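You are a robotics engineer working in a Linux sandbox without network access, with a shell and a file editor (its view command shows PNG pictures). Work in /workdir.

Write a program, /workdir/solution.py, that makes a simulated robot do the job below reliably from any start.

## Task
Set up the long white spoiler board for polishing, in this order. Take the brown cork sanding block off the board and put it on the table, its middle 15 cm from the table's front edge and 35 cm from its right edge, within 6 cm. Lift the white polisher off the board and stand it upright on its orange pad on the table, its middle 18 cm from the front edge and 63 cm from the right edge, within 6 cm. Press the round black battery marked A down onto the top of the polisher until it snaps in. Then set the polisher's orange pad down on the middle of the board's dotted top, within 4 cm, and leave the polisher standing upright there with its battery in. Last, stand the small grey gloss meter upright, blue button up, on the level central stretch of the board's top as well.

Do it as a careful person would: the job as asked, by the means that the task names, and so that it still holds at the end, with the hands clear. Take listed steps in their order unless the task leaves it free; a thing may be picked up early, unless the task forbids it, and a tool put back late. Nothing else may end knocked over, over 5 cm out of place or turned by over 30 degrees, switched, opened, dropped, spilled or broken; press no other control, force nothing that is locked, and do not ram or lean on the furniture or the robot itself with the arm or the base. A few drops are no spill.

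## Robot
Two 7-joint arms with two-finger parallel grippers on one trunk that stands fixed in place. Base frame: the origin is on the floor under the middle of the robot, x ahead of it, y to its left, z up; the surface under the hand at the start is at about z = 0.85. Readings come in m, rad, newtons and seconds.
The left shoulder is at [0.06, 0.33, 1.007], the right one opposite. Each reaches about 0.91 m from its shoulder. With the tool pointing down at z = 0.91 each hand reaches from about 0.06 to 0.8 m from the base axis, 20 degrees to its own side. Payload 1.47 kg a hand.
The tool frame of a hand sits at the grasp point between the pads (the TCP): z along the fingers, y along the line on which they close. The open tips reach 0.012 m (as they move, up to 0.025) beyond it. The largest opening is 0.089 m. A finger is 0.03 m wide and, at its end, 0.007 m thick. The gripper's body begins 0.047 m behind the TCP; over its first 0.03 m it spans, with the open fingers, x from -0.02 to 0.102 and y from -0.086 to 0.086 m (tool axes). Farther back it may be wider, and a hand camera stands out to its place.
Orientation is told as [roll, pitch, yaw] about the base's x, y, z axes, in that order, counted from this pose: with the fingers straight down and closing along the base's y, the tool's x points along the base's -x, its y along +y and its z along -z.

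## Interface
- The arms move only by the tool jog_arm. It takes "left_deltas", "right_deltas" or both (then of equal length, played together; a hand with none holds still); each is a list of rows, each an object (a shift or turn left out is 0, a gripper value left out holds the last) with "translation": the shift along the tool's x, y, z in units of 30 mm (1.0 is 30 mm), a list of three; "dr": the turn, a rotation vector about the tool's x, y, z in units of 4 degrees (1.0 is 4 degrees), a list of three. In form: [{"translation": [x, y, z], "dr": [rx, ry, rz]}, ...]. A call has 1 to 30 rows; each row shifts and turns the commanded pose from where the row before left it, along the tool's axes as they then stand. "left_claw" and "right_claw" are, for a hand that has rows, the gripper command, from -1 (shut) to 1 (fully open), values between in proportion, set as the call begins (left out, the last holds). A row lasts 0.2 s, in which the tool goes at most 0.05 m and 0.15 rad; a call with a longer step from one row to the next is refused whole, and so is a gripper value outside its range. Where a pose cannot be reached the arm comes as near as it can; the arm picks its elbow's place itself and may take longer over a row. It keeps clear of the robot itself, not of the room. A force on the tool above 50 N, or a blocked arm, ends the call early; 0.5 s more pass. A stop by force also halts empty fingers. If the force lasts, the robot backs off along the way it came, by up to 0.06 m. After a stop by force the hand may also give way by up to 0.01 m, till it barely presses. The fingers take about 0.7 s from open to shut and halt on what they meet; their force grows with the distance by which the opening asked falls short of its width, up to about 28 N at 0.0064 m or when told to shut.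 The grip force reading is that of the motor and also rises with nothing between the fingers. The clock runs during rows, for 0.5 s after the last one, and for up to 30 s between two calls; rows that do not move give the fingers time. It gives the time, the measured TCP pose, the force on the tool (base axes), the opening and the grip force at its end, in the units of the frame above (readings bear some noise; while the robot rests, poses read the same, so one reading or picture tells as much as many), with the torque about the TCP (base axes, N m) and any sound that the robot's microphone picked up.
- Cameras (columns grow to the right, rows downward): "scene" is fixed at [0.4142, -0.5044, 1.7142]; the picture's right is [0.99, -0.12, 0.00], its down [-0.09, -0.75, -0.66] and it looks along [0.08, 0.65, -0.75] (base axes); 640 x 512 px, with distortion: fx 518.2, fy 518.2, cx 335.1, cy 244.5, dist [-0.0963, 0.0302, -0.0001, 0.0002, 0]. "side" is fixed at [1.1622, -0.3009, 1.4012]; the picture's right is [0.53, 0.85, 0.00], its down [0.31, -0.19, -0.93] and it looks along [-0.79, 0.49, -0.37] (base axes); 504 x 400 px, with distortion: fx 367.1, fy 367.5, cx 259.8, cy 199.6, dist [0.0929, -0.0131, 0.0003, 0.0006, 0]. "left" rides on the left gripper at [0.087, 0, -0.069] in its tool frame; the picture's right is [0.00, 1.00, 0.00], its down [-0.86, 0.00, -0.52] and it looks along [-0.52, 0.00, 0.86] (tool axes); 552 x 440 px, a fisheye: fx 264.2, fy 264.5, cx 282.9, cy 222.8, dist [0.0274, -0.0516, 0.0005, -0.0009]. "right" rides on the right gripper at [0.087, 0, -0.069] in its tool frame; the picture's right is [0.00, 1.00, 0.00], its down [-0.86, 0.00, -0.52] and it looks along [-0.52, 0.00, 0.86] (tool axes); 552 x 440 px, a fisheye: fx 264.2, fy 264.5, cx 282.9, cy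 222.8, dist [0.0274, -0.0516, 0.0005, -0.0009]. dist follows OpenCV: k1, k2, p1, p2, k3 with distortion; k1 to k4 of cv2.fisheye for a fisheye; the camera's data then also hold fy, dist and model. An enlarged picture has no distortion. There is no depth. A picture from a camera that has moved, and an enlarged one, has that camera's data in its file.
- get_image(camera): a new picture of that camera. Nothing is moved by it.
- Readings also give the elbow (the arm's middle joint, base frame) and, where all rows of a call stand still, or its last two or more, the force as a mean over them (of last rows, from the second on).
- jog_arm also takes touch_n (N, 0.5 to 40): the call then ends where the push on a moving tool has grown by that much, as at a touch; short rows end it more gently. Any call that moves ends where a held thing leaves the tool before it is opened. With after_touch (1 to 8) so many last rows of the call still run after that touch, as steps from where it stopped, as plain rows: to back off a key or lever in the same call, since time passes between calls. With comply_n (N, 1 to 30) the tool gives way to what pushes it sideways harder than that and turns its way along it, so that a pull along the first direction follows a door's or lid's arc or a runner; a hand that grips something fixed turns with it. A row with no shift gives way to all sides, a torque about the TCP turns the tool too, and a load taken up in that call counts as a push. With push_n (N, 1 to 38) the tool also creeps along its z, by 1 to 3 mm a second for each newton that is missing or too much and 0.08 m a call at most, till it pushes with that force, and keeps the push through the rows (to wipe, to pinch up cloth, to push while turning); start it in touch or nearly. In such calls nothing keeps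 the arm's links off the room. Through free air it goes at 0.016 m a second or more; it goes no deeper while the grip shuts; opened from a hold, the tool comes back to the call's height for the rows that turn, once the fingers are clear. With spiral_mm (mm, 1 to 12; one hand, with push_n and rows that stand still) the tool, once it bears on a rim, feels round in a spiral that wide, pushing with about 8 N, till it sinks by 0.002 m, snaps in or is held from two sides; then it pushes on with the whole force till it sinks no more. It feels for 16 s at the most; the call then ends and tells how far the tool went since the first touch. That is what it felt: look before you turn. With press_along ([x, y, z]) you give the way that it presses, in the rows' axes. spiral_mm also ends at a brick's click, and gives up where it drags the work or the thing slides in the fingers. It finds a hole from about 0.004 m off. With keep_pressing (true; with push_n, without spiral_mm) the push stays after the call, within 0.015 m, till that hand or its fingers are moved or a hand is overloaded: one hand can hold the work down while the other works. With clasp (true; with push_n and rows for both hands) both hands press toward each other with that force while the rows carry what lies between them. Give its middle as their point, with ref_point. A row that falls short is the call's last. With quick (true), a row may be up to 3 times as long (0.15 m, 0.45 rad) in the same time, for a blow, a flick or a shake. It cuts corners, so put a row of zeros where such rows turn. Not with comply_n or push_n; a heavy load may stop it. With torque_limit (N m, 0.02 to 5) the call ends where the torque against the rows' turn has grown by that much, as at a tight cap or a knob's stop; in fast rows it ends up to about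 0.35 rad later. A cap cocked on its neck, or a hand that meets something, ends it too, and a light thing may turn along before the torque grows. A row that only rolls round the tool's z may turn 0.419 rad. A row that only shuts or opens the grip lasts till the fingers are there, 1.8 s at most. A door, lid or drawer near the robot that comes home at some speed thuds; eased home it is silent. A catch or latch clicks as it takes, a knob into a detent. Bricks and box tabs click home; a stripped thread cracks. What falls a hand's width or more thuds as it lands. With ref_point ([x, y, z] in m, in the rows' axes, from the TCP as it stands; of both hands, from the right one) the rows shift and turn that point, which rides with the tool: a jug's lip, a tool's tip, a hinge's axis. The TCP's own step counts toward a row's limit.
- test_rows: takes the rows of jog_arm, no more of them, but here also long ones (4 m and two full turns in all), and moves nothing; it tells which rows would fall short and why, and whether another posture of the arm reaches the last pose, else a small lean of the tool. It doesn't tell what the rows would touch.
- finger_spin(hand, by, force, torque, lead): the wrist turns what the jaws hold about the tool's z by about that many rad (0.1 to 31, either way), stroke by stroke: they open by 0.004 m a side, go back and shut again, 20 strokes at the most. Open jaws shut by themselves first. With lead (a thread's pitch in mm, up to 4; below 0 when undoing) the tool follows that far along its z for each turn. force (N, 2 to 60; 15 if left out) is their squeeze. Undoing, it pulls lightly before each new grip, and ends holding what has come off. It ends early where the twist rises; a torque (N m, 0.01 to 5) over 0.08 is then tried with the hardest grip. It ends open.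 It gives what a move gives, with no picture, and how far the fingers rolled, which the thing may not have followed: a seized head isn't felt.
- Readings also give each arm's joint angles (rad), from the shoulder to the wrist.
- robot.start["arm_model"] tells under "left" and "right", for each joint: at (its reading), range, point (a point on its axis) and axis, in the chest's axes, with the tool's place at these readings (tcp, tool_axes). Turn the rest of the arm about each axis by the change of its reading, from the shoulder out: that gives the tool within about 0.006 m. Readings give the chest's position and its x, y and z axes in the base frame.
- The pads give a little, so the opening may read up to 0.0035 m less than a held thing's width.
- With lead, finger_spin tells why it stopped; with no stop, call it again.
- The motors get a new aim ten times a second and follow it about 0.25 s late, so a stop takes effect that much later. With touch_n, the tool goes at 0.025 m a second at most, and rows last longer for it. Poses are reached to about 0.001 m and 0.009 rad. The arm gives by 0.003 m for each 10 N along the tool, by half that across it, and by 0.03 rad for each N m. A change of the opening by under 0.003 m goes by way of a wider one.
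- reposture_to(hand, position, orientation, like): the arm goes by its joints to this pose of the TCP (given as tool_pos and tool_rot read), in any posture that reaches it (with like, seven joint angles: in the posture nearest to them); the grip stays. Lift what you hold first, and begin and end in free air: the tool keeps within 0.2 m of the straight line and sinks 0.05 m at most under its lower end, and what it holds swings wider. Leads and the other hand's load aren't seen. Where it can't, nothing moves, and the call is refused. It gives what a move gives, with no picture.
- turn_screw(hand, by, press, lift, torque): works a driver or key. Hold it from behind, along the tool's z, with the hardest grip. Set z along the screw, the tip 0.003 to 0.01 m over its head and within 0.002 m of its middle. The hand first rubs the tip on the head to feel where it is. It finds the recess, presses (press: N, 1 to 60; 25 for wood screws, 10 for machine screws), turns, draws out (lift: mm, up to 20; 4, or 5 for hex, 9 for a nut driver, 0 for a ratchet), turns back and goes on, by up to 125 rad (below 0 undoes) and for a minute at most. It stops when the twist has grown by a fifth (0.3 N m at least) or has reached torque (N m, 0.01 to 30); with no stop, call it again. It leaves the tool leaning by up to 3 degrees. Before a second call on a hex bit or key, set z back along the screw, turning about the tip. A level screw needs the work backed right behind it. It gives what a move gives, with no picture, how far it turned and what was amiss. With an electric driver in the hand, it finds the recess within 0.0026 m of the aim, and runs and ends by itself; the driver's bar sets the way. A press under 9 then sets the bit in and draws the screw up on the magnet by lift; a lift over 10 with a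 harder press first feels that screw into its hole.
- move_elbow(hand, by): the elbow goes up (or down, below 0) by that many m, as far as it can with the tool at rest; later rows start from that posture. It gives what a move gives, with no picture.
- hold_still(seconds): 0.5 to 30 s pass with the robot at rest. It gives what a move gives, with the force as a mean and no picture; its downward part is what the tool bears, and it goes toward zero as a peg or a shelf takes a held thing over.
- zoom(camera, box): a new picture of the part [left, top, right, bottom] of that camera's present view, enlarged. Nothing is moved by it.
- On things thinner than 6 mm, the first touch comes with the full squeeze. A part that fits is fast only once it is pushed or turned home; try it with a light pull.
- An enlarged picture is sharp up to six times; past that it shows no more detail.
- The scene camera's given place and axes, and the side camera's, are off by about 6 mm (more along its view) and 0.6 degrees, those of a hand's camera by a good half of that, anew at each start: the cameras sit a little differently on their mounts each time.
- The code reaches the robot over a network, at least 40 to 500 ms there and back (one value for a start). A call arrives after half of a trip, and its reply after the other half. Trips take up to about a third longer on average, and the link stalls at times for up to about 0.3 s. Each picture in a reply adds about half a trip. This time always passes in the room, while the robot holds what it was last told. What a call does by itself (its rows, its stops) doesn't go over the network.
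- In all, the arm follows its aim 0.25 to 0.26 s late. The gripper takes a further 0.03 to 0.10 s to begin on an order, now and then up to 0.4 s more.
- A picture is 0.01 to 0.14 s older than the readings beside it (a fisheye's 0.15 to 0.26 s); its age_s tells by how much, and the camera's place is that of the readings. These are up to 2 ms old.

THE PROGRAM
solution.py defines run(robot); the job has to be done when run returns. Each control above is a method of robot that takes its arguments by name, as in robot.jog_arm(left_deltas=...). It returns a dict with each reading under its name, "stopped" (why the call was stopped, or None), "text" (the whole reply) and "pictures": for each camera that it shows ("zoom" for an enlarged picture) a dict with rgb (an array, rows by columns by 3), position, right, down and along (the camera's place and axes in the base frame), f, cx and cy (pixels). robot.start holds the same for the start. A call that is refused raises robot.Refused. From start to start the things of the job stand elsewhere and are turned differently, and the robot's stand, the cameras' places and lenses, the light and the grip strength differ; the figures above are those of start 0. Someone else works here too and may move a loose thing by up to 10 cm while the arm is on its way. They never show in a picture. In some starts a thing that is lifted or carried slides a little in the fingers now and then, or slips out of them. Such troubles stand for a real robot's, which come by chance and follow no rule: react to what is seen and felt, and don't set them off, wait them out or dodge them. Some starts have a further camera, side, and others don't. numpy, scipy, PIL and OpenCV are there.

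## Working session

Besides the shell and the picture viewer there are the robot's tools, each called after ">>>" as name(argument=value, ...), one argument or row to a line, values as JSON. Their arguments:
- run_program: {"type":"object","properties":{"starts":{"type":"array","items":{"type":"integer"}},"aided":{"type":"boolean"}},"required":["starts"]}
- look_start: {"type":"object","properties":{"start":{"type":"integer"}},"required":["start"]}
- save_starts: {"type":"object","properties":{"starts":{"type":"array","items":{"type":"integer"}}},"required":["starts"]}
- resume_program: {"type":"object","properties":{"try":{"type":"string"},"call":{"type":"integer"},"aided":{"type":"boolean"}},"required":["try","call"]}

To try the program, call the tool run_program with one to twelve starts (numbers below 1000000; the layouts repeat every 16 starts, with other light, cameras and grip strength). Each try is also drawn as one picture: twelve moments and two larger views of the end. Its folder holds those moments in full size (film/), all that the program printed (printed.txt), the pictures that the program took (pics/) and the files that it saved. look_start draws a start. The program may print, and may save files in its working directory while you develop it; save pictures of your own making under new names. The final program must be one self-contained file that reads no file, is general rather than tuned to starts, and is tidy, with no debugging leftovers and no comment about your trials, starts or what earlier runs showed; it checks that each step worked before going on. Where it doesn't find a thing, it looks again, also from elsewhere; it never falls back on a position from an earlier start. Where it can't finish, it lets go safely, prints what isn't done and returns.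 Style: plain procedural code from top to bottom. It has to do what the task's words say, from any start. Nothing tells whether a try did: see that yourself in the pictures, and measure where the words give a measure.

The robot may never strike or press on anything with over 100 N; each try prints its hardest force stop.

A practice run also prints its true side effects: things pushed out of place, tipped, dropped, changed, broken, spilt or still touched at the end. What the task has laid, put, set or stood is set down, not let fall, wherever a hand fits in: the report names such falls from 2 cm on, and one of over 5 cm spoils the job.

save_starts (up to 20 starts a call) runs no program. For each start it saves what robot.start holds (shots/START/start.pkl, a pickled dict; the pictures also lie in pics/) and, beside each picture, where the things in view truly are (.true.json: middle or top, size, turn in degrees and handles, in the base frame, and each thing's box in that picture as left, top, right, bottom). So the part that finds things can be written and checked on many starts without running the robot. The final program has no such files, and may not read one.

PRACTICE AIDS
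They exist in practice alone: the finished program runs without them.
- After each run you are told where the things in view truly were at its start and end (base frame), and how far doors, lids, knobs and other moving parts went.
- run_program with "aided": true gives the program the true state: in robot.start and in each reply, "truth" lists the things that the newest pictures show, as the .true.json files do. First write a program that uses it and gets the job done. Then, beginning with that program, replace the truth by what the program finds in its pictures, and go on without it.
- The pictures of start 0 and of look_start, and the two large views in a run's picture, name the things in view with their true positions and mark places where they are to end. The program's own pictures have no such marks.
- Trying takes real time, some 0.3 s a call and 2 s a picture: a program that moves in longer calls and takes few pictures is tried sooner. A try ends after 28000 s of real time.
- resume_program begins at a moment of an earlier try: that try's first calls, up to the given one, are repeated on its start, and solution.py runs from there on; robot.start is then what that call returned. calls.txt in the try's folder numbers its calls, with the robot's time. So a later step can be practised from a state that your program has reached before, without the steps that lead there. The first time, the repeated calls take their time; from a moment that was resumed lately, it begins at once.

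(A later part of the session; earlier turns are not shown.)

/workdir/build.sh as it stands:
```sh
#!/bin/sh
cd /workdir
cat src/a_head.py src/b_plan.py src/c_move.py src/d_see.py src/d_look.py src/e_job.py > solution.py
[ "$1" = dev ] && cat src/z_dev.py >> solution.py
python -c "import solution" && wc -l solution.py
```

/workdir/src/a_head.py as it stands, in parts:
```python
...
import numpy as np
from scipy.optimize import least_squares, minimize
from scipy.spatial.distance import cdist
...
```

```bash
cd /workdir && cat src/e_job.py
```

```text
# ---------------------------------------------------------------- choosing grasps

def grip_width(name, thing):
    return POLISHER_WAIST if name == "polisher" else thing["size"][1]


def grasps_for_fallen(meter, tipping):
    """Grasps of a fallen meter that keep off its button. For tipping, the hand leans over its back end."""
    length, width, height = meter["size"]
    leans = np.radians([35, 45, 55] if tipping else [0, 15, -15, 30, -30, 42])
    poses, costs = [], []
    for lean, flipped, inset, depth in itertools.product(leans, (0, 1), (0.028, 0.038), (0.008, 0.016, 0.032)):
        place = meter["at"] + (height - depth) * UP - (length / 2 - inset) * heading(meter["yaw"])
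        poses.append([*place, 0, lean if flipped else -lean, meter["yaw"] + flipped * np.pi])
        costs.append(abs(lean - leans.mean()) - 20 * (inset + depth))
    return poses, costs, width + 0.016


def grasps_for(name, thing, purpose):
    """Grasp poses, their costs, and the opening to come with. The purpose is "placing", "shifting" or "tipping"."""
    width, rough = grip_width(name, thing), purpose == "shifting"
    if thing["lie"] in FALLEN:
        return grasps_for_fallen(thing, purpose == "tipping")
    if name == "polisher":
        turns = np.radians(np.arange(-20, 21, 5))
        poses = [[*(thing["at"] + SWITCH_HEIGHT * UP - 0.002 * heading(yaw)), 0, np.radians(-75), yaw]
                 for yaw in thing["yaw"] + turns]
        return poses, 2 * np.abs(turns), FULL_OPENING
    yaws = thing["yaw"] + np.radians(range(0, 360, 30 if name == "battery" else 180))
    if name == "battery" and not rough:
        place = thing["at"] + (SPIGOT + 0.003 + tip_reach(width)) * UP
        return [[*place, 0, 0, yaw] for yaw in yaws], np.zeros(len(yaws)), FULL_OPENING
    alongs = [0] if name == "battery" else np.linspace(-1, 1, 5) * (0.036 if rough else 0.02)
    opening, tips = (0.052, (0.028, 0.036, 0.044)) if name == "meter" else (FULL_OPENING, (0.006,))
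    # Far off, the hand may have to meet the block askew or rolled; the closing jaws then square it up.
    skews, rolls = np.radians([(0, -20, 20), (0, -10, 10)] if name == "block" else [(0,), (0,)])
    pitches = np.radians([0, -15, 15, -30, 30, -42, 42])
    poses, costs = [], []
    for yaw, skew, roll, pitch, along, tip in itertools.product(yaws, skews, rolls, pitches, alongs, tips):
        height = tip + tip_reach(width) * np.cos(pitch) + 0.015 * abs(np.sin(pitch)) + width / 2 * abs(np.sin(roll))
        place = thing["at"] + height * UP + along * heading(yaw) + 0.01 * np.sin(pitch) * heading(yaw + skew)
        poses.append([*place, roll, pitch, yaw + skew])
        costs.append(0.8 * abs(pitch) + 2 * abs(skew) + 14 * abs(roll) + 40 * abs(along) + 45 * (tip - tips[0]))
    return poses, costs, opening


def way_to_grasp(name, grasp):
    """The waypoints from in front of a thing to the grasp."""
    if name == "polisher":
        return [shifted(backed_off(grasp, 0.075), 0.01 * UP), shifted(backed_off(grasp, 0.05), 0.007 * UP), grasp]
    return [shifted(backed_off(grasp, 0.04), 0.045 * UP), backed_off(grasp, 0.03), grasp]


def way_up(w, thing, grasp):
    """The waypoints of a lift. A thing close before the board is first drawn out from under the lip."""
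    local = local_to(w["board"], outline_points(thing))
    under = (local[:, 0] - board_lip(local[:, 1])).max() + 0.025 if local[:, 2].min() < -0.05 else 0
    out = -max(under, 0) * heading(w["board"]["yaw"])
    return [shifted(grasp, 0.003 * UP), shifted(grasp, 0.005 * UP + out), shifted(grasp, HOVER * UP + out)]


def way_to_release(name, release, into_cup):
    """The waypoints of setting a thing down: from above, down, and away without it.

    The way into the polisher's cup begins to one side, from where the camera looks past the battery.
    """
    above = shifted(release, HOVER * UP)
    aside = [shifted(above, -0.065 * axes_of(release)[..., 0])] if into_cup else []
    return [*aside, above, *way_to_grasp(name, release)[::-1]]


def moved_with(pose, thing, spot):
    """Where a pose of the hand goes when the thing goes to the spot."""
    turn = spot["yaw"] - thing["yaw"]
    return np.array([*(spot["at"] + yawed(turn) @ (pose[:3] - thing["at"])), *pose[3:5], pose[5] + turn])


def as_carried(hold):
    """The hold with the thing as it is to be set down: for tipping, after its quarter turn in the hand."""
    if hold["purpose"] != "tipping":
        return hold
    thing, grasp = hold["thing"], hold["grasp"]
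    lie, swivel = FALLEN[thing["lie"]]
    tipped = {**laid(thing, lie), "yaw": thing["yaw"] + np.radians(swivel)}
    ahead, left, up = local_to(thing, grasp[:3])
    place = point_in(thing, up - thing["size"][2] / 2, left) + (tipped["size"][2] / 2 - ahead) * UP
    pitch = grasp[4] - np.sign(grasp[4]) * np.pi / 2
    return {**hold, "thing": tipped, "grasp": np.r_[place, grasp[3], pitch, grasp[5]]}


def spots_round(frame, middle, radius, yaws):
    """Spots within a radius of a middle that is given in the table's or the board's frame."""
    offsets = [np.zeros(3)] + [r * heading(a) for r in (radius / 2, radius) for a in np.arange(8) * np.pi / 4]
    return [{"at": point_in(frame, *middle) + offset, "yaw": frame["yaw"] + yaw, "cost": 40 * np.linalg.norm(offset)}
            for offset in offsets for yaw in np.radians(yaws)]


def open_ground(w, hand, yaws=range(0, 360, 45)):
    return spots_round(w["table"], (0.2, 0.67 + 0.15 * SIDE[hand]), 0.08, yaws)


def spots_in_cup(w):
    at = w["things"]["polisher"]["at"] + (SIZES["polisher"][2] - SPIGOT) * UP
    return [{"at": at, "yaw": yaw, "cost": 0} for yaw in np.radians(range(0, 360, 30))]


def is_over_cup(w, name, at):
    return name == "battery" and np.linalg.norm((at - w["things"]["polisher"]["at"])[:2]) < 0.02


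def rank_releases(w, hand, hold, joints, spots):
    """Releases at those of the spots that have room for the thing and the hand, best first.

    Each is given as (cost, first waypoint, pose of release, posture on arrival).
    """
    name, thing = hold["name"], hold["thing"]
    into_cup = is_over_cup(w, name, spots[0]["at"])
    without = (name, "polisher") if into_cup else (name,)
    poses, costs = [], []
    for spot in spots:
        points = outline_points({**thing, **spot})
        gaps = [gap_to_thing(other, points).min() for key, other in w["things"].items() if key not in without]
        if min(gaps + [1]) > 0.012:
            poses.append(moved_with(hold["grasp"], thing, spot))
            costs.append(spot["cost"] + 30 * (0.05 - min(gaps + [0.05])))
    if not poses:
        return []
    ranked = rank_poses(w, hand, joints, poses, costs, lambda p: way_to_release(name, p, into_cup),
                        hand_balls(hold["opening"]), without)
    return [(cost, way_to_release(name, pose, into_cup)[0], pose, posture) for cost, pose, posture in ranked[:6]]


def plan_grasp(w, hand, name, spots, purpose):
    """The best hold from which the thing can be carried to one of the spots, or None."""
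    thing = w["things"][name]
    poses, costs, opening = grasps_for(name, thing, purpose)
    ranked = rank_poses(w, hand, POINTING_AHEAD if name == "polisher" else POINTING_DOWN, poses, costs,
                        lambda p: way_to_grasp(name, p), hand_balls(opening))
    plans, tried = [], set()
    for cost, grasp, posture in ranked:
        kind = tuple(grasp[4:].round(2))
        if kind in tried or sum(plan[0] < cost for plan in plans) >= 3:
            continue
        tried.add(kind)
        hold = {"name": name, "thing": thing, "grasp": grasp, "posture": posture, "purpose": purpose,
                "opening": opening, "width": grip_width(name, thing)}
        way = np.stack(way_to_grasp(name, grasp) + way_up(w, thing, grasp))
        trail, margins, _ = simulate(w, hand, posture, way[None], None, steps=3)
        if margins.min() > 0.1:
            for more, above, _, last in rank_releases(w, hand, as_carried(hold), trail[0, -1], spots)[:1]:
                plans.append((cost + more, hold, way, trail[0, -1], above, last))
    emptied = {**w, "things": {key: other for key, other in w["things"].items() if key != name}}
    for _, hold, way, lifted, above, last in sorted(plans, key=lambda plan: plan[0])[:6]:
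        carried = as_carried(hold)
        balls = np.vstack([hand_balls(hold["width"]), load_balls(carried["thing"], carried["grasp"])])
        if (plan_route(emptied, hand, way[-1], lifted, above, last, balls, level=True) is not None
                and plan_route(w, hand, pose_of(w, hand), joints_of(w, hand), way[0], hold["posture"],
                               hand_balls(opening)) is not None):
            return hold
    return None


# ---------------------------------------------------------------- picking up and setting down

def is_holding(w, hand, hold):
    return abs(opening_of(w, hand) - hold["width"]) < 0.009 and w["now"][hand + "_gripper_force"] > 5


def has_moved(before, after):
    turn = wrap(after["yaw"] - before["yaw"], np.pi if before["lie"] == UPRIGHT else 2 * np.pi)
    return np.linalg.norm(after["at"] - before["at"]) > 0.012 or abs(turn) > 0.15 or after["lie"] != before["lie"]


def stays_put(w, view, name):
    thing = w["things"][name]
    contrast, pose = fit_near(w, view, name, thing["lie"], np.r_[thing["at"], thing["yaw"]])
    return contrast > 0.17 and not has_moved(thing, {**thing, "at": pose[:3], "yaw": pose[3]})


def arrive(w, hand, name, planned, waypoint, posture):
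    """Go to a waypoint near a thing; tells whether the hand is there and the thing is seen to be still as planned."""
    if not travel(w, hand, waypoint, posture):
        return False
    if notice(w, [take_view(w, hand)], name):
        return not has_moved(planned, w["things"][name])
    search(w, hand, name)
    return not has_moved(planned, w["things"][name]) and travel(w, hand, waypoint, posture)


def close_in(w, hand, hold):
    """Bring the open fingers round the thing, watching and feeling for it; tells whether they got there.

    The views from very near are poor, so what they doubt is settled by another look from the first waypoint.
    """
    name, planned = hold["name"], hold["thing"]
    for watchful in (True, False):
        if not arrive(w, hand, name, planned, way_to_grasp(name, hold["grasp"])[0], hold["posture"]):
            return False
        thing = w["things"][name]
        turn = wrap(thing["yaw"] - planned["yaw"], np.pi)
        way = way_to_grasp(name, moved_with(hold["grasp"], planned, {**thing, "yaw": planned["yaw"] + turn}))
        settle_at(w, hand, way[0])
        for count, pose in enumerate(way[1:], 1):
            slide_to(w, hand, pose, 0.004, touch_n=2.5 if name == "polisher" else 4)
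            held_up = np.linalg.norm(pose_of(w, hand)[:3] - pose[:3]) > 0.005
            if held_up or watchful and not stays_put(w, take_view(w, hand), name):
                for back in way[:count][::-1]:
                    slide_to(w, hand, back, 0.012)
                break
        else:
            if name == "battery":
                settle_at(w, hand, way[-1])
            return True
    return False


def let_go(w, hand, hold):
    """Open the fingers and draw them clear, and note where the thing has been left."""
    pose = pose_of(w, hand)
    turn = pose[5] - hold["grasp"][5]
    at = pose[:3] - yawed(turn) @ (hold["grasp"][:3] - hold["thing"]["at"])
    at[2] = np.fmax(support_under(w, at), TABLE_Z)
    if is_over_cup(w, hold["name"], at):
        at = spots_in_cup(w)[0]["at"]
    w["things"][hold["name"]] = {**hold["thing"], "at": at, "yaw": hold["thing"]["yaw"] + turn}
    set_opening(w, hand, hold["opening"])
    w["held"] = None
    for back in way_to_grasp(hold["name"], pose)[1::-1]:
        slide_to(w, hand, back, 0.012)


def is_lost(w, hand, hold):
    """Tells whether the thing has left the fingers. If so, it is found again."""
    if is_holding(w, hand, hold):
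        return False
    print(f"The {hold['name']} is not in the fingers; looking for it again.")
    let_go(w, hand, hold)
    find(w, hand, hold["name"])
    return True


def pick_up(w, hand, hold):
    """Grip the thing as planned and lift it, unless it has slipped into the cup; tells whether it is in the hand."""
    name = hold["name"]
    set_opening(w, hand, hold["opening"])
    if not close_in(w, hand, hold):
        return False
    hold.update(grasp=pose_of(w, hand), thing=w["things"].pop(name))
    if name == "block":
        hold["thing"]["yaw"] = hold["grasp"][5]
    w["held"] = (hand, hold)
    set_opening(w, hand, 0)
    if is_holding(w, hand, hold) and not is_over_cup(w, name, hold["thing"]["at"]):
        rows = rows_through(pose_of(w, hand), np.stack(way_up(w, hold["thing"], hold["grasp"])), 0.005)
        jog(w, hand, rows, touch_n=WEIGHTS[name] + 6)
    return not is_lost(w, hand, hold)


def carry(w, hand, hold, spots):
    """Bring the held thing over one of the spots. Gives the pose to release it at, or None."""
    for _, above, release, posture in rank_releases(w, hand, hold, joints_of(w, hand), spots):
        arrived = travel(w, hand, above, posture, load_balls(hold["thing"], hold["grasp"]))
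        if not is_holding(w, hand, hold):
            break
        if arrived:
            return release
    return None


def set_down(w, hand, hold, spots):
    """Stand the held thing at one of the spots, or else back where it came from; tells whether it was kept hold of."""
    name = hold["name"]
    for choice in (spots, [{**hold["thing"], "cost": 0}]):
        release = carry(w, hand, hold, choice)
        landed = release is not None and slide_to(w, hand, shifted(release, -0.02 * UP), 0.002,
                                                  touch_n=WEIGHTS[name] + 3)
        if is_lost(w, hand, hold):
            return False
        if landed:
            let_go(w, hand, hold)
            find(w, hand, name)
            return True
    raise Unfinished(f"there is no way to set the {name} down")


def way_to_nudge(start, ahead, inward):
    """The waypoints of a push: down to the start, up to the thing's end, along and outward, and away."""
    end = shifted(start, 0.065 * ahead - 0.035 * inward)
    clear = shifted(end, -0.02 * ahead)
    return [shifted(backed_off(start, 0.07), 0.05 * UP), backed_off(start, 0.05), start, shifted(start, 0.018 * ahead),
            end, backed_off(clear, 0.01), shifted(backed_off(clear, 0.07), 0.05 * UP)]


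def nudge(w, hand, name):
    """Push one end of a long thing away from its cramped side, to make room for a finger; tells whether it moved."""
    thing = w["things"][name]
    length, width, height = thing["size"]
    finger = thing["at"] + np.outer([0.02, 0.06, 0.1], UP)
    inward = min((heading(thing["yaw"] + turn) for turn in (np.pi / 2, -np.pi / 2)),
                 key=lambda side: gap_to_room(w, finger + (width / 2 + 0.015) * side, (name,)).sum())
    choices = []
    for ahead in (heading(thing["yaw"]), -heading(thing["yaw"])):
        behind = thing["at"] - (length / 2 + 0.03) * ahead + 0.005 * inward
        starts = []
        for lean, skew in itertools.product(np.radians([45, 35, 10]), np.radians([35, 45])):
            x, y, _ = inward * np.cos(skew) + ahead * np.sin(skew)
            tip = behind + (0.009 + 0.015 * np.sin(lean)) * UP
            starts += [backed_off(np.array([*tip, 0, pitch, np.arctan2(y, x) + turn]), tip_reach(0))
                       for pitch, turn in ((-lean, 0), (lean, np.pi))]
        far_end = thing["at"] + (length / 2 + 0.047) * ahead + np.outer([-width, width], inward) / 2 + height * UP
        cost = 100 * max(0.03 - gap_to_room(w, far_end, (name,)).min(), 0)
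        cost += 3 * (thing["lie"] in FALLEN and ahead @ heading(thing["yaw"]) < 0)
        ranked = rank_poses(w, hand, POINTING_DOWN, starts, cost - np.abs(starts)[:, 4],
                            lambda p: way_to_nudge(p, ahead, inward), hand_balls(0), (name,))
        choices += [(cost, way_to_nudge(start, ahead, inward), posture) for cost, start, posture in ranked[:3]]
    set_opening(w, hand, 0)
    for _, way, posture in sorted(choices, key=lambda choice: choice[0]):
        if arrive(w, hand, name, thing, way[0], posture):
            for count in range(1, 5):
                if slide_to(w, hand, way[count], 0.004, touch_n=8):
                    break
            for pose in way[5:] if count == 4 else way[count - 1::-1]:
                slide_to(w, hand, pose)
            search(w, hand, name)
        if has_moved(thing, w["things"][name]):
            return True
    return False


def take(w, hands, name, spots):
    """Pick the thing up with a hand that can bring it to one of the spots. Gives the hand and the hold.

    A thing that stands too awkwardly for that is first shifted to open ground.
    A meter that has fallen over is tipped onto its end there, and from its end onto its sole.
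    """
    hand, other = hands
    for _ in range(15):
        park(w, other)
        untwist(w, hand)
        if name not in w["things"]:
            search(w, hand, name)
        thing = w["things"][name]
        aims = {"placing": spots, "shifting": open_ground(w, hand)}
        if thing["lie"] in FALLEN:
            aims = {"tipping": open_ground(w, hand, range(-90, 91, 45)), "shifting": open_ground(w, hand, (-45, 0, 45))}
        holds = (plan_grasp(w, hand, name, ground, purpose) for purpose, ground in aims.items())
        if hold := next(filter(None, holds), None):
            if not pick_up(w, hand, hold):
                continue
            if hold["purpose"] == "placing":
                return hand, hold
            set_down(w, hand, as_carried(hold), aims[hold["purpose"]])
        elif not (name in LONG_THINGS and thing["lie"] != ON_END and nudge(w, hand, name)):
            search(w, hand, name)
            if not has_moved(thing, w["things"][name]):
                hand, other = other, hand
    raise Unfinished(f"the {name} could not be picked up")


# ---------------------------------------------------------------- the job

def stands_at(w, name, goal):
    if name not in w["things"]:
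        return False
    off = local_to(goal["frame"], w["things"][name]["at"]) - [*goal["middle"], 0]
    return w["things"][name]["lie"] == UPRIGHT and abs(off[2]) < 0.01 and np.linalg.norm(off[:2] / goal["within"]) < 1


def bring(w, hands, name, goal):
    """Move a thing till it has been set down and is seen standing at its goal."""
    for _ in range(6):
        hand, hold = take(w, hands, name, goal["spots"])
        if set_down(w, hand, hold, goal["spots"]) and stands_at(w, name, goal):
            return
    raise Unfinished(f"the {name} does not come to stand at its place")


def line_up(w, hand, hold):
    """Bring the held battery over the cup as it is seen from above. Gives the pose of its seat, or None."""
    for _ in range(3):
        before = w["things"]["polisher"]
        release = carry(w, hand, hold, spots_in_cup(w))
        if release is None or not notice(w, [take_view(w, hand)], "cup"):
            return None
        if not has_moved(before, w["things"]["polisher"]):
            seat = shifted(release, w["things"]["polisher"]["at"] - before["at"])
            slide_to(w, hand, shifted(seat, HOVER * UP))
            slide_to(w, hand, shifted(seat, 0.025 * UP), 0.006)
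            settle_at(w, hand, shifted(seat, 0.025 * UP))
            return seat if is_holding(w, hand, hold) else None
    return None


def is_fast(w, hand):
    """Pull lightly on the battery, by less than the polisher weighs; tells whether it holds."""
    start = pose_of(w, hand)
    for _ in range(12):
        jog(w, hand, rows_through(start, shifted(start, 0.003 * UP), 0.003) + [{}] * 3)
        if w["now"][hand + "_mean force"][2] < -5:
            return True
        if pose_of(w, hand)[2] > start[2] + 0.014:
            break
    return False


def press_in(w, hand, hold, seat):
    """Lower the battery into the cup and press it home; tells whether it has snapped in."""
    for feeling in ({}, {"spiral_mm": 4}):
        if not slide_to(w, hand, shifted(seat, -0.01 * UP), 0.001, touch_n=3) or not is_holding(w, hand, hold):
            return False
        jog(w, hand, [{}] * 8, push_n=20, **feeling)
        if is_fast(w, hand):
            jog(w, hand, [{}] * 5, push_n=1)
            return True
    return False


def fit_battery(w):
    for _ in range(5):
        hand, hold = take(w, ("left", "right"), "battery", spots_in_cup(w))
        seat = hold["grasp"] if is_over_cup(w, "battery", hold["thing"]["at"]) else line_up(w, hand, hold)
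        if seat is not None and press_in(w, hand, hold, seat):
            let_go(w, hand, hold)
            del w["things"]["battery"]
            w["things"]["polisher"]["size"] = np.add(SIZES["polisher"], (SIZES["battery"][2] - SPIGOT) * UP)
            return
        if not is_lost(w, hand, hold):
            if seat is not None:
                slide_to(w, hand, shifted(seat, HOVER * UP), 0.006)
            set_down(w, hand, hold, open_ground(w, hand))
        find(w, hand, "polisher")
    raise Unfinished("the battery does not snap in")


def goal_round(frame, middle, tolerance, radius, yaws):
    return {"frame": frame, "middle": middle, "within": tolerance - 0.01,
            "spots": spots_round(frame, middle, radius, yaws)}


def meter_goal(w):
    """Lengthwise on the level stretch, clear of the polisher in its middle."""
    spots = [{"at": point_in(w["board"], ahead, side * along), "yaw": w["board"]["yaw"] + np.radians(yaw + flip),
              "cost": 20 * abs(ahead) + 10 * abs(along - 0.16) + (90 - yaw) / 40 + side}
             for ahead, side, along, yaw, flip in itertools.product(
                 (0, -0.012), (-1, 1), (0.14, 0.16, 0.18), (90, 70, 50), (0, 180))]
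    return {"frame": w["board"], "middle": (0, 0), "within": (0.055, 0.23), "spots": spots}


def check_all(w, goals):
    """Look the finished work over, and put right what no longer stands at its goal."""
    views = [look_from(w, *lookout) for lookout in LOOKOUTS[:2]]
    for name, (hands, goal) in goals.items():
        if not notice(w, views, name):
            search(w, hands[0], name)
    battery_foot = spots_in_cup(w)[0]["at"]
    if max(mark_contrast(w, view, battery_foot) for view in views) < 0.3:
        raise Unfinished("the battery is not to be seen on the polisher")
    for name, (hands, goal) in goals.items():
        if not stands_at(w, name, goal):
            bring(w, hands, name, goal)


def give_up(w):
    """Lower whatever is held till it rests, let go of it and draw the arms back."""
    if w["held"]:
        hand, hold = w["held"]
        if is_holding(w, hand, hold):
            drop = pose_of(w, hand)[2] - hold["grasp"][2] + hold["thing"]["at"][2] - TABLE_Z + 0.01
            slide_to(w, hand, shifted(pose_of(w, hand), -drop * UP), 0.003, touch_n=WEIGHTS[hold["name"]] + 3)
        let_go(w, hand, hold)
    for hand in SIDE:
        park(w, hand)


def run(robot):
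    w = {"robot": robot, "now": robot.start, "arms": robot.start["arm_model"], "mapped": False,
         "mounts": {hand: np.zeros(6) for hand in SIDE}, "things": {}, "held": None}
    left_first, right_first = ("left", "right"), ("right", "left")
    to_do = ["block on the table", "polisher on the table", "battery in the polisher",
             "polisher on the board", "meter on the board", "last check"]
    try:
        survey(w)
        block_goal = goal_round(w["table"], (0.15, 0.35), 0.06, 0.035, range(0, 360, 45))
        bring(w, left_first, "block", block_goal)
        to_do.pop(0)
        bring(w, left_first, "polisher", goal_round(w["table"], (0.18, 0.63), 0.06, 0.035, range(-60, 16, 15)))
        to_do.pop(0)
        fit_battery(w)
        to_do.pop(0)
        polisher_goal = goal_round(w["board"], (0, 0), 0.04, 0.01, range(-45, 31, 15))
        bring(w, left_first, "polisher", polisher_goal)
        to_do.pop(0)
        bring(w, right_first, "meter", meter_goal(w))
        to_do.pop(0)
        check_all(w, {"meter": (right_first, meter_goal(w)), "block": (left_first, block_goal),
                      "polisher": (left_first, polisher_goal)})
        to_do.pop(0)
        for hand in SIDE:
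            park(w, hand)
        print("The board is set up for polishing.")
    except (Unfinished, robot.Refused) as trouble:
        print(f"Stopped: {trouble}. Not done: {', '.join(to_do) or 'drawing the arms back'}.")
        try:
            give_up(w)
        except (Unfinished, robot.Refused) as trouble:
            print(f"The arms stay where they are: {trouble}.")
```

```bash
cd /workdir && ./build.sh && awk 'length>120{print FILENAME": "FNR}' solution.py; grep -n "dev_\|open(\|truth\|resume" solution.py; python - <<'E'
import ast,re
src=open('solution.py').read()
t=ast.parse(src)
names=[n.name for n in t.body if isinstance(n,(ast.FunctionDef,ast.ClassDef))]
for n in t.body:
    if isinstance(n,ast.Assign):
        for x in ast.walk(n.targets[0]):
            if isinstance(x,ast.Name): names.append(x.id)
    if isinstance(n,(ast.Import,ast.ImportFrom)):
        names+= [a.asname or a.name for a in n.names]
for n in names:
    if len(re.findall(r'\b'+n+r'\b',src))<2: print('unused',n)
E
python -m pyflakes solution.py 2>&1 | head; cp solution.py solution_v2.py
```

```text
1314 solution.py
unused run
unused minimize
python3.13: No module named pyflakes
```

```bash
cd /workdir && sed -i 's/from scipy.optimize import least_squares, minimize/from scipy.optimize import least_squares/' src/a_head.py && ./build.sh && cp solution.py solution_v2.py
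```

```text
1314 solution.py
```

>>> run_program(
  starts=[1104,1105,1106,1107,1108,1109,1110,1111,1112,1113,1114,1117],
)

```text
start 1104: the program ran to its end; ended at 502 s after 159 calls; force stops 0; side effects: none; picture: runs/036_start1104/film.png
truly, at the start (base frame, m): sanding block middle [0.665, 0.26, 0.975], turned -49.0 degrees; front table strip top [0.39, 0.43, 0.85], turned -90.0 degrees; rotary polisher middle [0.68, 0.011, 1.077], turned -121.0 degrees; spoiler top top [0.705, 0.19, 0.96], turned -90.0 degrees; gloss meter middle [0.465, -0.032, 0.883], turned -18.0 degrees; read button middle [0.492, -0.041, 0.919], slid to -0.0 (shut 0.0, open 0.003); battery pack middle [0.42, 0.27, 0.865], turned -90.0 degrees
truly, at the end (base frame, m): sanding block middle [0.414, -0.198, 0.865], turned -44.0 degrees; front table strip top [0.39, 0.43, 0.85], turned -90.0 degrees; rotary polisher middle [0.704, 0.196, 1.076], turned -104.0 degrees; spoiler top top [0.705, 0.19, 0.96], turned -90.0 degrees; gloss meter middle [0.703, 0.03, 0.993], turned 91.0 degrees
truly, parts that move: read button slides from 0 (shut) to 3 (open) mm: -0 at the start, -0 to -0 on the way, -0 at the end; speed dial turns from 0 (shut) to 100 (open) degrees: 50 at the start, 50 to 50 on the way, 50 at the end; polisher switch slides from 0 (shut) to 10 (open) mm: -0 at the start, -0 to -0 on the way, -0 at the end; yellow backing plate turns from 0 (shut) to 360 (open) degrees: 0 at the start, 0 to 1 on the way, 1 at the end
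The board is set up for polishing.

start 1105: the program ran to its end; ended at 472 s after 179 calls; force stops 0; side effects: none; picture: runs/036_start1105/film.png
truly, at the start (base frame, m): sanding block middle [0.67, 0.364, 0.975], turned 23.0 degrees; front table strip top [0.39, 0.48, 0.85], turned -90.0 degrees; rotary polisher middle [0.68, 0.061, 1.077], turned -121.0 degrees; spoiler top top [0.705, 0.24, 0.96], turned -90.0 degrees; gloss meter middle [0.527, -0.187, 0.883], turned 77.0 degrees; read button middle [0.533, -0.16, 0.919], slid to -0.0 (shut 0.0, open 0.003)
truly, at the end (base frame, m): sanding block middle [0.412, -0.153, 0.865], turned -90.0 degrees; front table strip top [0.39, 0.48, 0.85], turned -90.0 degrees; rotary polisher middle [0.703, 0.243, 1.076], turned -104.0 degrees; spoiler top top [0.705, 0.24, 0.96], turned -90.0 degrees; gloss meter middle [0.703, 0.076, 0.993], turned 70.0 degrees; battery pack middle [0.699, 0.236, 1.172], turned -90.0 degrees
truly, parts that move: read button slides from 0 (shut) to 3 (open) mm: -0 at the start, -0 to -0 on the way, -0 at the end; speed dial turns from 0 (shut) to 100 (open) degrees: 50 at the start, 50 to 50 on the way, 50 at the end; yellow backing plate turns from 0 (shut) to 360 (open) degrees: 0 at the start, 0 to 0.9 on the way, 0.9 at the end; polisher switch slides from 0 (shut) to 10 (open) mm: -0 at the start, -0 to -0 on the way, -0 at the end
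The block is not in the fingers; looking for it again.
The board is set up for polishing.

start 1106: the program ran to its end; ended at 458 s after 159 calls; force stops 0; side effects: none; picture: runs/036_start1106/film.png
truly, at the start (base frame, m): sanding block middle [0.769, 0.374, 0.975], turned 175.0 degrees; front table strip top [0.44, 0.48, 0.85], turned -90.0 degrees; rotary polisher middle [0.73, 0.061, 1.077], turned -121.0 degrees; spoiler top top [0.755, 0.24, 0.96], turned -90.0 degrees; gloss meter middle [0.632, -0.032, 0.883], turned 27.0 degrees; polisher switch middle [0.761, 0.034, 1.078], slid to -0.0 (shut 0.0, open 0.01); speed dial middle [0.765, 0.059, 1.078], turned to 50.0 degrees (shut 0.0, open 100.0); read button middle [0.657, -0.019, 0.919], slid to -0.0 (shut 0.0, open 0.003)
truly, at the end (base frame, m): sanding block middle [0.461, -0.155, 0.865], turned 179.0 degrees; front table strip top [0.44, 0.48, 0.85], turned -90.0 degrees; rotary polisher middle [0.754, 0.243, 1.076], turned -106.0 degrees; spoiler top top [0.755, 0.24, 0.96], turned -90.0 degrees; gloss meter middle [0.74, 0.059, 0.993], turned 50.0 degrees
truly, parts that move: polisher switch slides from 0 (shut) to 10 (open) mm: -0 at the start, -0 to -0 on the way, -0 at the end; speed dial turns from 0 (shut) to 100 (open) degrees: 50 at the start, 50 to 50 on the way, 50 at the end; read button slides from 0 (shut) to 3 (open) mm: -0 at the start, -0 to -0 on the way, -0 at the end; yellow backing plate turns from 0 (shut) to 360 (open) degrees: 0 at the start, 0 to 0.5 on the way, 0.5 at the end
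The board is set up for polishing.

start 1107: the program ran to its end; ended at 438 s after 160 calls; force stops 0; side effects: none; picture: runs/036_start1107/film.png
truly, at the start (base frame, m): sanding block middle [0.682, 0.37, 0.975], turned -48.0 degrees; front table strip top [0.34, 0.48, 0.85], turned -90.0 degrees; rotary polisher middle [0.63, 0.061, 1.077], turned -121.0 degrees; spoiler top top [0.655, 0.24, 0.96], turned -90.0 degrees; gloss meter middle [0.431, -0.257, 0.883], turned 11.0 degrees; polisher switch middle [0.66, 0.034, 1.078], slid to -0.0 (shut 0.0, open 0.01); speed dial middle [0.665, 0.059, 1.078], turned to 50.0 degrees (shut 0.0, open 100.0); read button middle [0.459, -0.252, 0.919], slid to -0.0 (shut 0.0, open 0.003); yellow backing plate middle [0.626, 0.054, 0.985], turned to 0.0 degrees (shut 0.0, open 360.0); orange polishing pad middle [0.626, 0.054, 0.97], turned -90.0 degrees
truly, at the end (base frame, m): sanding block middle [0.362, -0.154, 0.865], turned 0.0 degrees; front table strip top [0.34, 0.48, 0.85], turned -90.0 degrees; rotary polisher middle [0.653, 0.245, 1.076], turned -104.0 degrees; spoiler top top [0.655, 0.24, 0.96], turned -90.0 degrees; gloss meter middle [0.653, 0.08, 0.993], turned -90.0 degrees; battery pack middle [0.65, 0.238, 1.172], turned -92.0 degrees; tin lid middle [0.545, -0.41, 0.877], turned -115.0 degrees
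truly, parts that move: polisher switch slides from 0 (shut) to 10 (open) mm: -0 at the start, -0 to -0 on the way, -0 at the end; speed dial turns from 0 (shut) to 100 (open) degrees: 50 at the start, 50 to 50 on the way, 50 at the end; read button slides from 0 (shut) to 3 (open) mm: -0 at the start, -0 to -0 on the way, -0 at the end; yellow backing plate turns from 0 (shut) to 360 (open) degrees: 0 at the start, 0 to 0.5 on the way, 0.5 at the end
The board is set up for polishing.

start 1108: the program ran to its end; ended at 508 s after 176 calls; force stops 0; side effects: none; picture: runs/036_start1108/film.png
truly, at the start (base frame, m): sanding block middle [0.736, 0.262, 0.975], turned 51.0 degrees; front table strip top [0.39, 0.43, 0.85], turned -90.0 degrees; rotary polisher middle [0.68, 0.011, 1.077], turned -121.0 degrees; spoiler top top [0.705, 0.19, 0.96], turned -90.0 degrees; gloss meter middle [0.562, -0.025, 0.883], turned -85.0 degrees; read button middle [0.564, -0.053, 0.919], slid to -0.0 (shut 0.0, open 0.003)
truly, at the end (base frame, m): sanding block middle [0.411, -0.202, 0.865], turned 1.0 degrees; front table strip top [0.39, 0.43, 0.85], turned -90.0 degrees; rotary polisher middle [0.703, 0.196, 1.076], turned -104.0 degrees; spoiler top top [0.705, 0.19, 0.96], turned -90.0 degrees; gloss meter middle [0.706, 0.031, 0.993], turned 70.0 degrees
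truly, parts that move: read button slides from 0 (shut) to 3 (open) mm: -0 at the start, -0 to -0 on the way, -0 at the end; speed dial turns from 0 (shut) to 100 (open) degrees: 50 at the start, 50 to 50 on the way, 50 at the end; yellow backing plate turns from 0 (shut) to 360 (open) degrees: 0 at the start, 0 to 1.5 on the way, 1.5 at the end; polisher switch slides from 0 (shut) to 10 (open) mm: -0 at the start, -0 to -0 on the way, -0 at the end
The board is set up for polishing.

start 1109: the program ran to its end; ended at 489 s after 159 calls; force stops 0; side effects: none; picture: runs/036_start1109/film.png
truly, at the start (base frame, m): sanding block middle [0.709, 0.199, 0.975], turned -32.0 degrees; front table strip top [0.39, 0.43, 0.85], turned -90.0 degrees; rotary polisher middle [0.68, 0.011, 1.077], turned -121.0 degrees; spoiler top top [0.705, 0.19, 0.96], turned -90.0 degrees; gloss meter middle [0.563, -0.245, 0.883], turned -44.0 degrees
truly, at the end (base frame, m): sanding block middle [0.41, -0.203, 0.865], turned -90.0 degrees; front table strip top [0.39, 0.43, 0.85], turned -90.0 degrees; rotary polisher middle [0.702, 0.196, 1.076], turned -105.0 degrees; spoiler top top [0.705, 0.19, 0.96], turned -90.0 degrees; gloss meter middle [0.702, 0.029, 0.993], turned 70.0 degrees
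truly, parts that move: read button slides from 0 (shut) to 3 (open) mm: -0 at the start, -0 to -0 on the way, -0 at the end; speed dial turns from 0 (shut) to 100 (open) degrees: 50 at the start, 50 to 50 on the way, 50 at the end; polisher switch slides from 0 (shut) to 10 (open) mm: -0 at the start, -0 to -0 on the way, -0 at the end; yellow backing plate turns from 0 (shut) to 360 (open) degrees: 0 at the start, 0 to 1 on the way, 1 at the end
The board is set up for polishing.

start 1110: the program ran to its end; ended at 499 s after 176 calls; force stops 0; side effects: none; picture: runs/036_start1110/film.png
truly, at the start (base frame, m): sanding block middle [0.706, 0.368, 0.975], turned -39.0 degrees; front table strip top [0.39, 0.48, 0.85], turned -90.0 degrees; rotary polisher middle [0.68, 0.061, 1.077], turned -121.0 degrees; spoiler top top [0.705, 0.24, 0.96], turned -90.0 degrees; gloss meter middle [0.634, -0.168, 0.883], turned -80.0 degrees
truly, at the end (base frame, m): sanding block middle [0.411, -0.151, 0.865], turned -45.0 degrees; front table strip top [0.39, 0.48, 0.85], turned -90.0 degrees; rotary polisher middle [0.707, 0.246, 1.076], turned -105.0 degrees; spoiler top top [0.705, 0.24, 0.96], turned -90.0 degrees; gloss meter middle [0.694, 0.06, 0.993], turned -109.0 degrees; battery pack middle [0.704, 0.239, 1.172], turned -91.0 degrees
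truly, parts that move: yellow backing plate turns from 0 (shut) to 360 (open) degrees: 0 at the start, 0 to 1 on the way, 0.9 at the end; read button slides from 0 (shut) to 3 (open) mm: -0 at the start, -0 to -0 on the way, -0 at the end; polisher switch slides from 0 (shut) to 10 (open) mm: -0 at the start, -0 to -0 on the way, -0 at the end; speed dial turns from 0 (shut) to 100 (open) degrees: 50 at the start, 50 to 50 on the way, 50 at the end
The board is set up for polishing.

start 1111: the program ran to its end; ended at 485 s after 157 calls; force stops 0; side effects: none; picture: runs/036_start1111/film.png
truly, at the start (base frame, m): sanding block middle [0.698, 0.408, 0.975], turned 3.0 degrees; front table strip top [0.39, 0.48, 0.85], turned -90.0 degrees; rotary polisher middle [0.68, 0.061, 1.077], turned -121.0 degrees; spoiler top top [0.705, 0.24, 0.96], turned -90.0 degrees; gloss meter middle [0.383, -0.022, 0.883], turned -26.0 degrees; read button middle [0.408, -0.034, 0.919], slid to -0.0 (shut 0.0, open 0.003); battery pack middle [0.42, 0.32, 0.865], turned -90.0 degrees; speed dial middle [0.715, 0.059, 1.078], turned to 50.0 degrees (shut 0.0, open 100.0)
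truly, at the end (base frame, m): sanding block middle [0.412, -0.152, 0.865], turned 1.0 degrees; front table strip top [0.39, 0.48, 0.85], turned -90.0 degrees; rotary polisher middle [0.705, 0.246, 1.076], turned -102.0 degrees; spoiler top top [0.705, 0.24, 0.96], turned -90.0 degrees; gloss meter middle [0.702, 0.079, 0.993], turned 71.0 degrees; battery pack middle [0.702, 0.239, 1.172], turned -90.0 degrees
truly, parts that move: read button slides from 0 (shut) to 3 (open) mm: -0 at the start, -0 to -0 on the way, -0 at the end; speed dial turns from 0 (shut) to 100 (open) degrees: 50 at the start, 50 to 50 on the way, 50 at the end; yellow backing plate turns from 0 (shut) to 360 (open) degrees: 0 at the start, 0 to 1.4 on the way, 1.2 at the end; polisher switch slides from 0 (shut) to 10 (open) mm: -0 at the start, -0 to -0 on the way, -0 at the end
The board is set up for polishing.

start 1112: the program ran to its end; ended at 472 s after 183 calls; force stops 0; side effects: none; picture: runs/036_start1112/film.png
truly, at the start (base frame, m): sanding block middle [0.724, 0.26, 0.975], turned 157.0 degrees; front table strip top [0.39, 0.43, 0.85], turned -90.0 degrees; rotary polisher middle [0.68, 0.011, 1.077], turned -121.0 degrees; spoiler top top [0.705, 0.19, 0.96], turned -90.0 degrees; gloss meter middle [0.564, -0.281, 0.883], turned 8.0 degrees; battery pack middle [0.42, 0.27, 0.865], turned -90.0 degrees; polisher switch middle [0.71, -0.016, 1.078], slid to -0.0 (shut 0.0, open 0.01)
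truly, at the end (base frame, m): sanding block middle [0.407, -0.204, 0.865], turned 134.0 degrees; front table strip top [0.39, 0.43, 0.85], turned -90.0 degrees; rotary polisher middle [0.705, 0.198, 1.076], turned -102.0 degrees; spoiler top top [0.705, 0.19, 0.96], turned -90.0 degrees; gloss meter middle [0.703, 0.031, 0.993], turned 69.0 degrees
truly, parts that move: polisher switch slides from 0 (shut) to 10 (open) mm: -0 at the start, -0 to -0 on the way, -0 at the end; read button slides from 0 (shut) to 3 (open) mm: -0 at the start, -0 to -0 on the way, -0 at the end; speed dial turns from 0 (shut) to 100 (open) degrees: 50 at the start, 50 to 50 on the way, 50 at the end; yellow backing plate turns from 0 (shut) to 360 (open) degrees: 0 at the start, 0 to 1.1 on the way, 1.1 at the end
The block is not in the fingers; looking for it again.
The board is set up for polishing.

start 1113: the program ran to its end; ended at 447 s after 158 calls; force stops 0; side effects: none; picture: runs/036_start1113/film.png
truly, at the start (base frame, m): sanding block middle [0.72, 0.184, 0.975], turned 13.0 degrees; front table strip top [0.44, 0.43, 0.85], turned -90.0 degrees; rotary polisher middle [0.73, 0.011, 1.077], turned -121.0 degrees; spoiler top top [0.755, 0.19, 0.96], turned -90.0 degrees; gloss meter middle [0.6, -0.127, 0.883], turned -66.0 degrees; battery pack middle [0.47, 0.27, 0.865], turned -90.0 degrees
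truly, at the end (base frame, m): sanding block middle [0.46, -0.201, 0.865], turned -90.0 degrees; front table strip top [0.44, 0.43, 0.85], turned -90.0 degrees; rotary polisher middle [0.753, 0.196, 1.076], turned -89.0 degrees; spoiler top top [0.755, 0.19, 0.96], turned -90.0 degrees; gloss meter middle [0.753, 0.032, 0.993], turned 50.0 degrees
truly, parts that move: read button slides from 0 (shut) to 3 (open) mm: -0 at the start, -0 to -0 on the way, -0 at the end; polisher switch slides from 0 (shut) to 10 (open) mm: -0 at the start, -0 to -0 on the way, -0 at the end; yellow backing plate turns from 0 (shut) to 360 (open) degrees: 0 at the start, 0 to 1.5 on the way, 1.5 at the end; speed dial turns from 0 (shut) to 100 (open) degrees: 50 at the start, 50 to 50 on the way, 50 at the end
The board is set up for polishing.

start 1114: the program ran to its end; ended at 440 s after 158 calls; force stops 0; side effects: none; picture: runs/036_start1114/film.png
truly, at the start (base frame, m): sanding block middle [0.753, 0.282, 0.975], turned 142.0 degrees; front table strip top [0.44, 0.43, 0.85], turned -90.0 degrees; rotary polisher middle [0.73, 0.011, 1.077], turned -121.0 degrees; spoiler top top [0.755, 0.19, 0.96], turned -90.0 degrees; gloss meter middle [0.538, -0.064, 0.883], turned -54.0 degrees; read button middle [0.555, -0.087, 0.919], slid to -0.0 (shut 0.0, open 0.003)
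truly, at the end (base frame, m): sanding block middle [0.457, -0.201, 0.865], turned 90.0 degrees; front table strip top [0.44, 0.43, 0.85], turned -90.0 degrees; rotary polisher middle [0.751, 0.195, 1.076], turned -99.0 degrees; spoiler top top [0.755, 0.19, 0.96], turned -90.0 degrees; gloss meter middle [0.754, 0.027, 0.993], turned 49.0 degrees
truly, parts that move: read button slides from 0 (shut) to 3 (open) mm: -0 at the start, -0 to -0 on the way, -0 at the end; speed dial turns from 0 (shut) to 100 (open) degrees: 50 at the start, 50 to 50 on the way, 50 at the end; yellow backing plate turns from 0 (shut) to 360 (open) degrees: 0 at the start, 0 to 1.8 on the way, 1.7 at the end; polisher switch slides from 0 (shut) to 10 (open) mm: -0 at the start, -0 to -0 on the way, -0 at the end
The board is set up for polishing.

start 1117: the program ran to its end; ended at 491 s after 171 calls; force stops 0; side effects: none; picture: runs/036_start1117/film.png
truly, at the start (base frame, m): sanding block middle [0.738, 0.258, 0.975], turned -96.0 degrees; front table strip top [0.39, 0.43, 0.85], turned -90.0 degrees; rotary polisher middle [0.68, 0.011, 1.077], turned -121.0 degrees; spoiler top top [0.705, 0.19, 0.96], turned -90.0 degrees; gloss meter middle [0.573, -0.126, 0.883], turned 75.0 degrees
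truly, at the end (base frame, m): sanding block middle [0.409, -0.201, 0.865], turned 179.0 degrees; front table strip top [0.39, 0.43, 0.85], turned -90.0 degrees; rotary polisher middle [0.711, 0.197, 1.076], turned -106.0 degrees; spoiler top top [0.705, 0.19, 0.96], turned -90.0 degrees; gloss meter middle [0.708, 0.03, 0.993], turned 69.0 degrees
truly, parts that move: read button slides from 0 (shut) to 3 (open) mm: -0 at the start, -0 to -0 on the way, -0 at the end; speed dial turns from 0 (shut) to 100 (open) degrees: 50 at the start, 50 to 50 on the way, 50 at the end; yellow backing plate turns from 0 (shut) to 360 (open) degrees: 0 at the start, 0 to 1.3 on the way, 1.3 at the end; polisher switch slides from 0 (shut) to 10 (open) mm: -0 at the start, -0 to -0 on the way, -0 at the end
The board is set up for polishing.
```

View /workdir/runs/036_start1112/film.png

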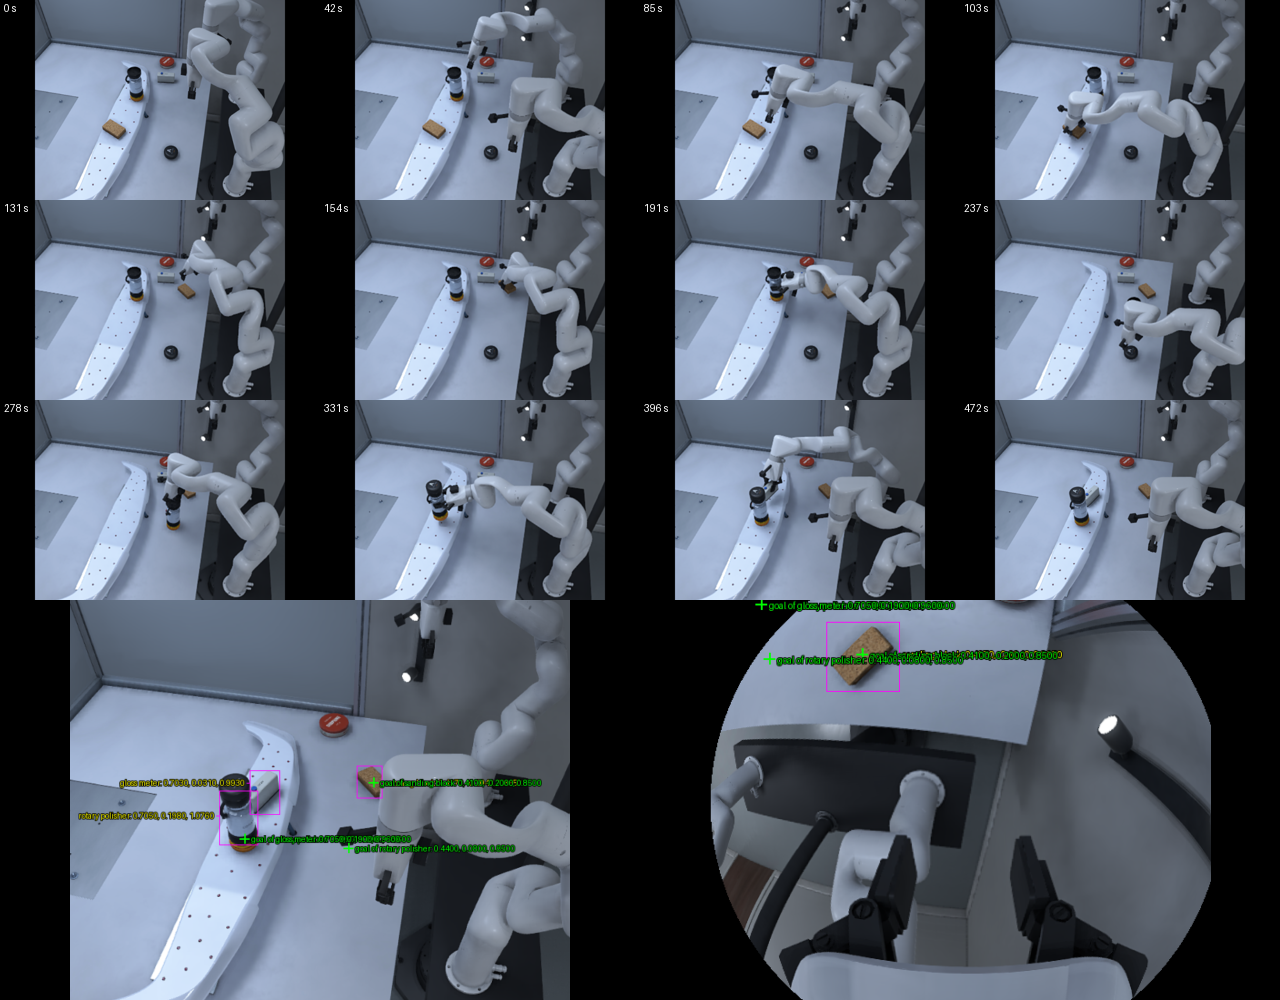

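```bash
cd /workdir && ls runs/036_start1112 runs/036_start1112/film | head -50; grep -il "click\|snap" runs/036_*/calls.txt | wc -l; sed -n 1,5p runs/036_start1112/calls.txt | cut -c1-250
```

```text
runs/036_start1112:
calls.txt
film
film.png
pics
printed.txt
solution.py

runs/036_start1112/film:
00_0s.png
01_42s.png
02_85s.png
03_103s.png
04_131s.png
05_154s.png
06_191s.png
07_237s.png
08_278s.png
09_331s.png
10_396s.png
11_472s.png
0
1 3.1 s jog_arm
2 4.2 s hold_still
3 4.3 s get_image
4 7.0 s jog_arm
5 8.1 s hold_still
```

```bash
cd /workdir && cat > ends.py <<'E'
import sys,glob
from PIL import Image,ImageDraw
ds=sorted(glob.glob(f'runs/{sys.argv[1]}_*'))
W,H=426,340
im=Image.new('RGB',(W*4,H*3))
for i,d in enumerate(ds):
    f=sorted(glob.glob(d+'/film/11_*'))[-1]
    a=Image.open(f).convert('RGB').resize((W,H),Image.LANCZOS)
    ImageDraw.Draw(a).text((4,4),d.split('/')[-1],fill=(255,255,0))
    im.paste(a,(W*(i%4),H*(i//4)))
im.save('ends.png')
E
python ends.py 036
```

```text
(no output)
```

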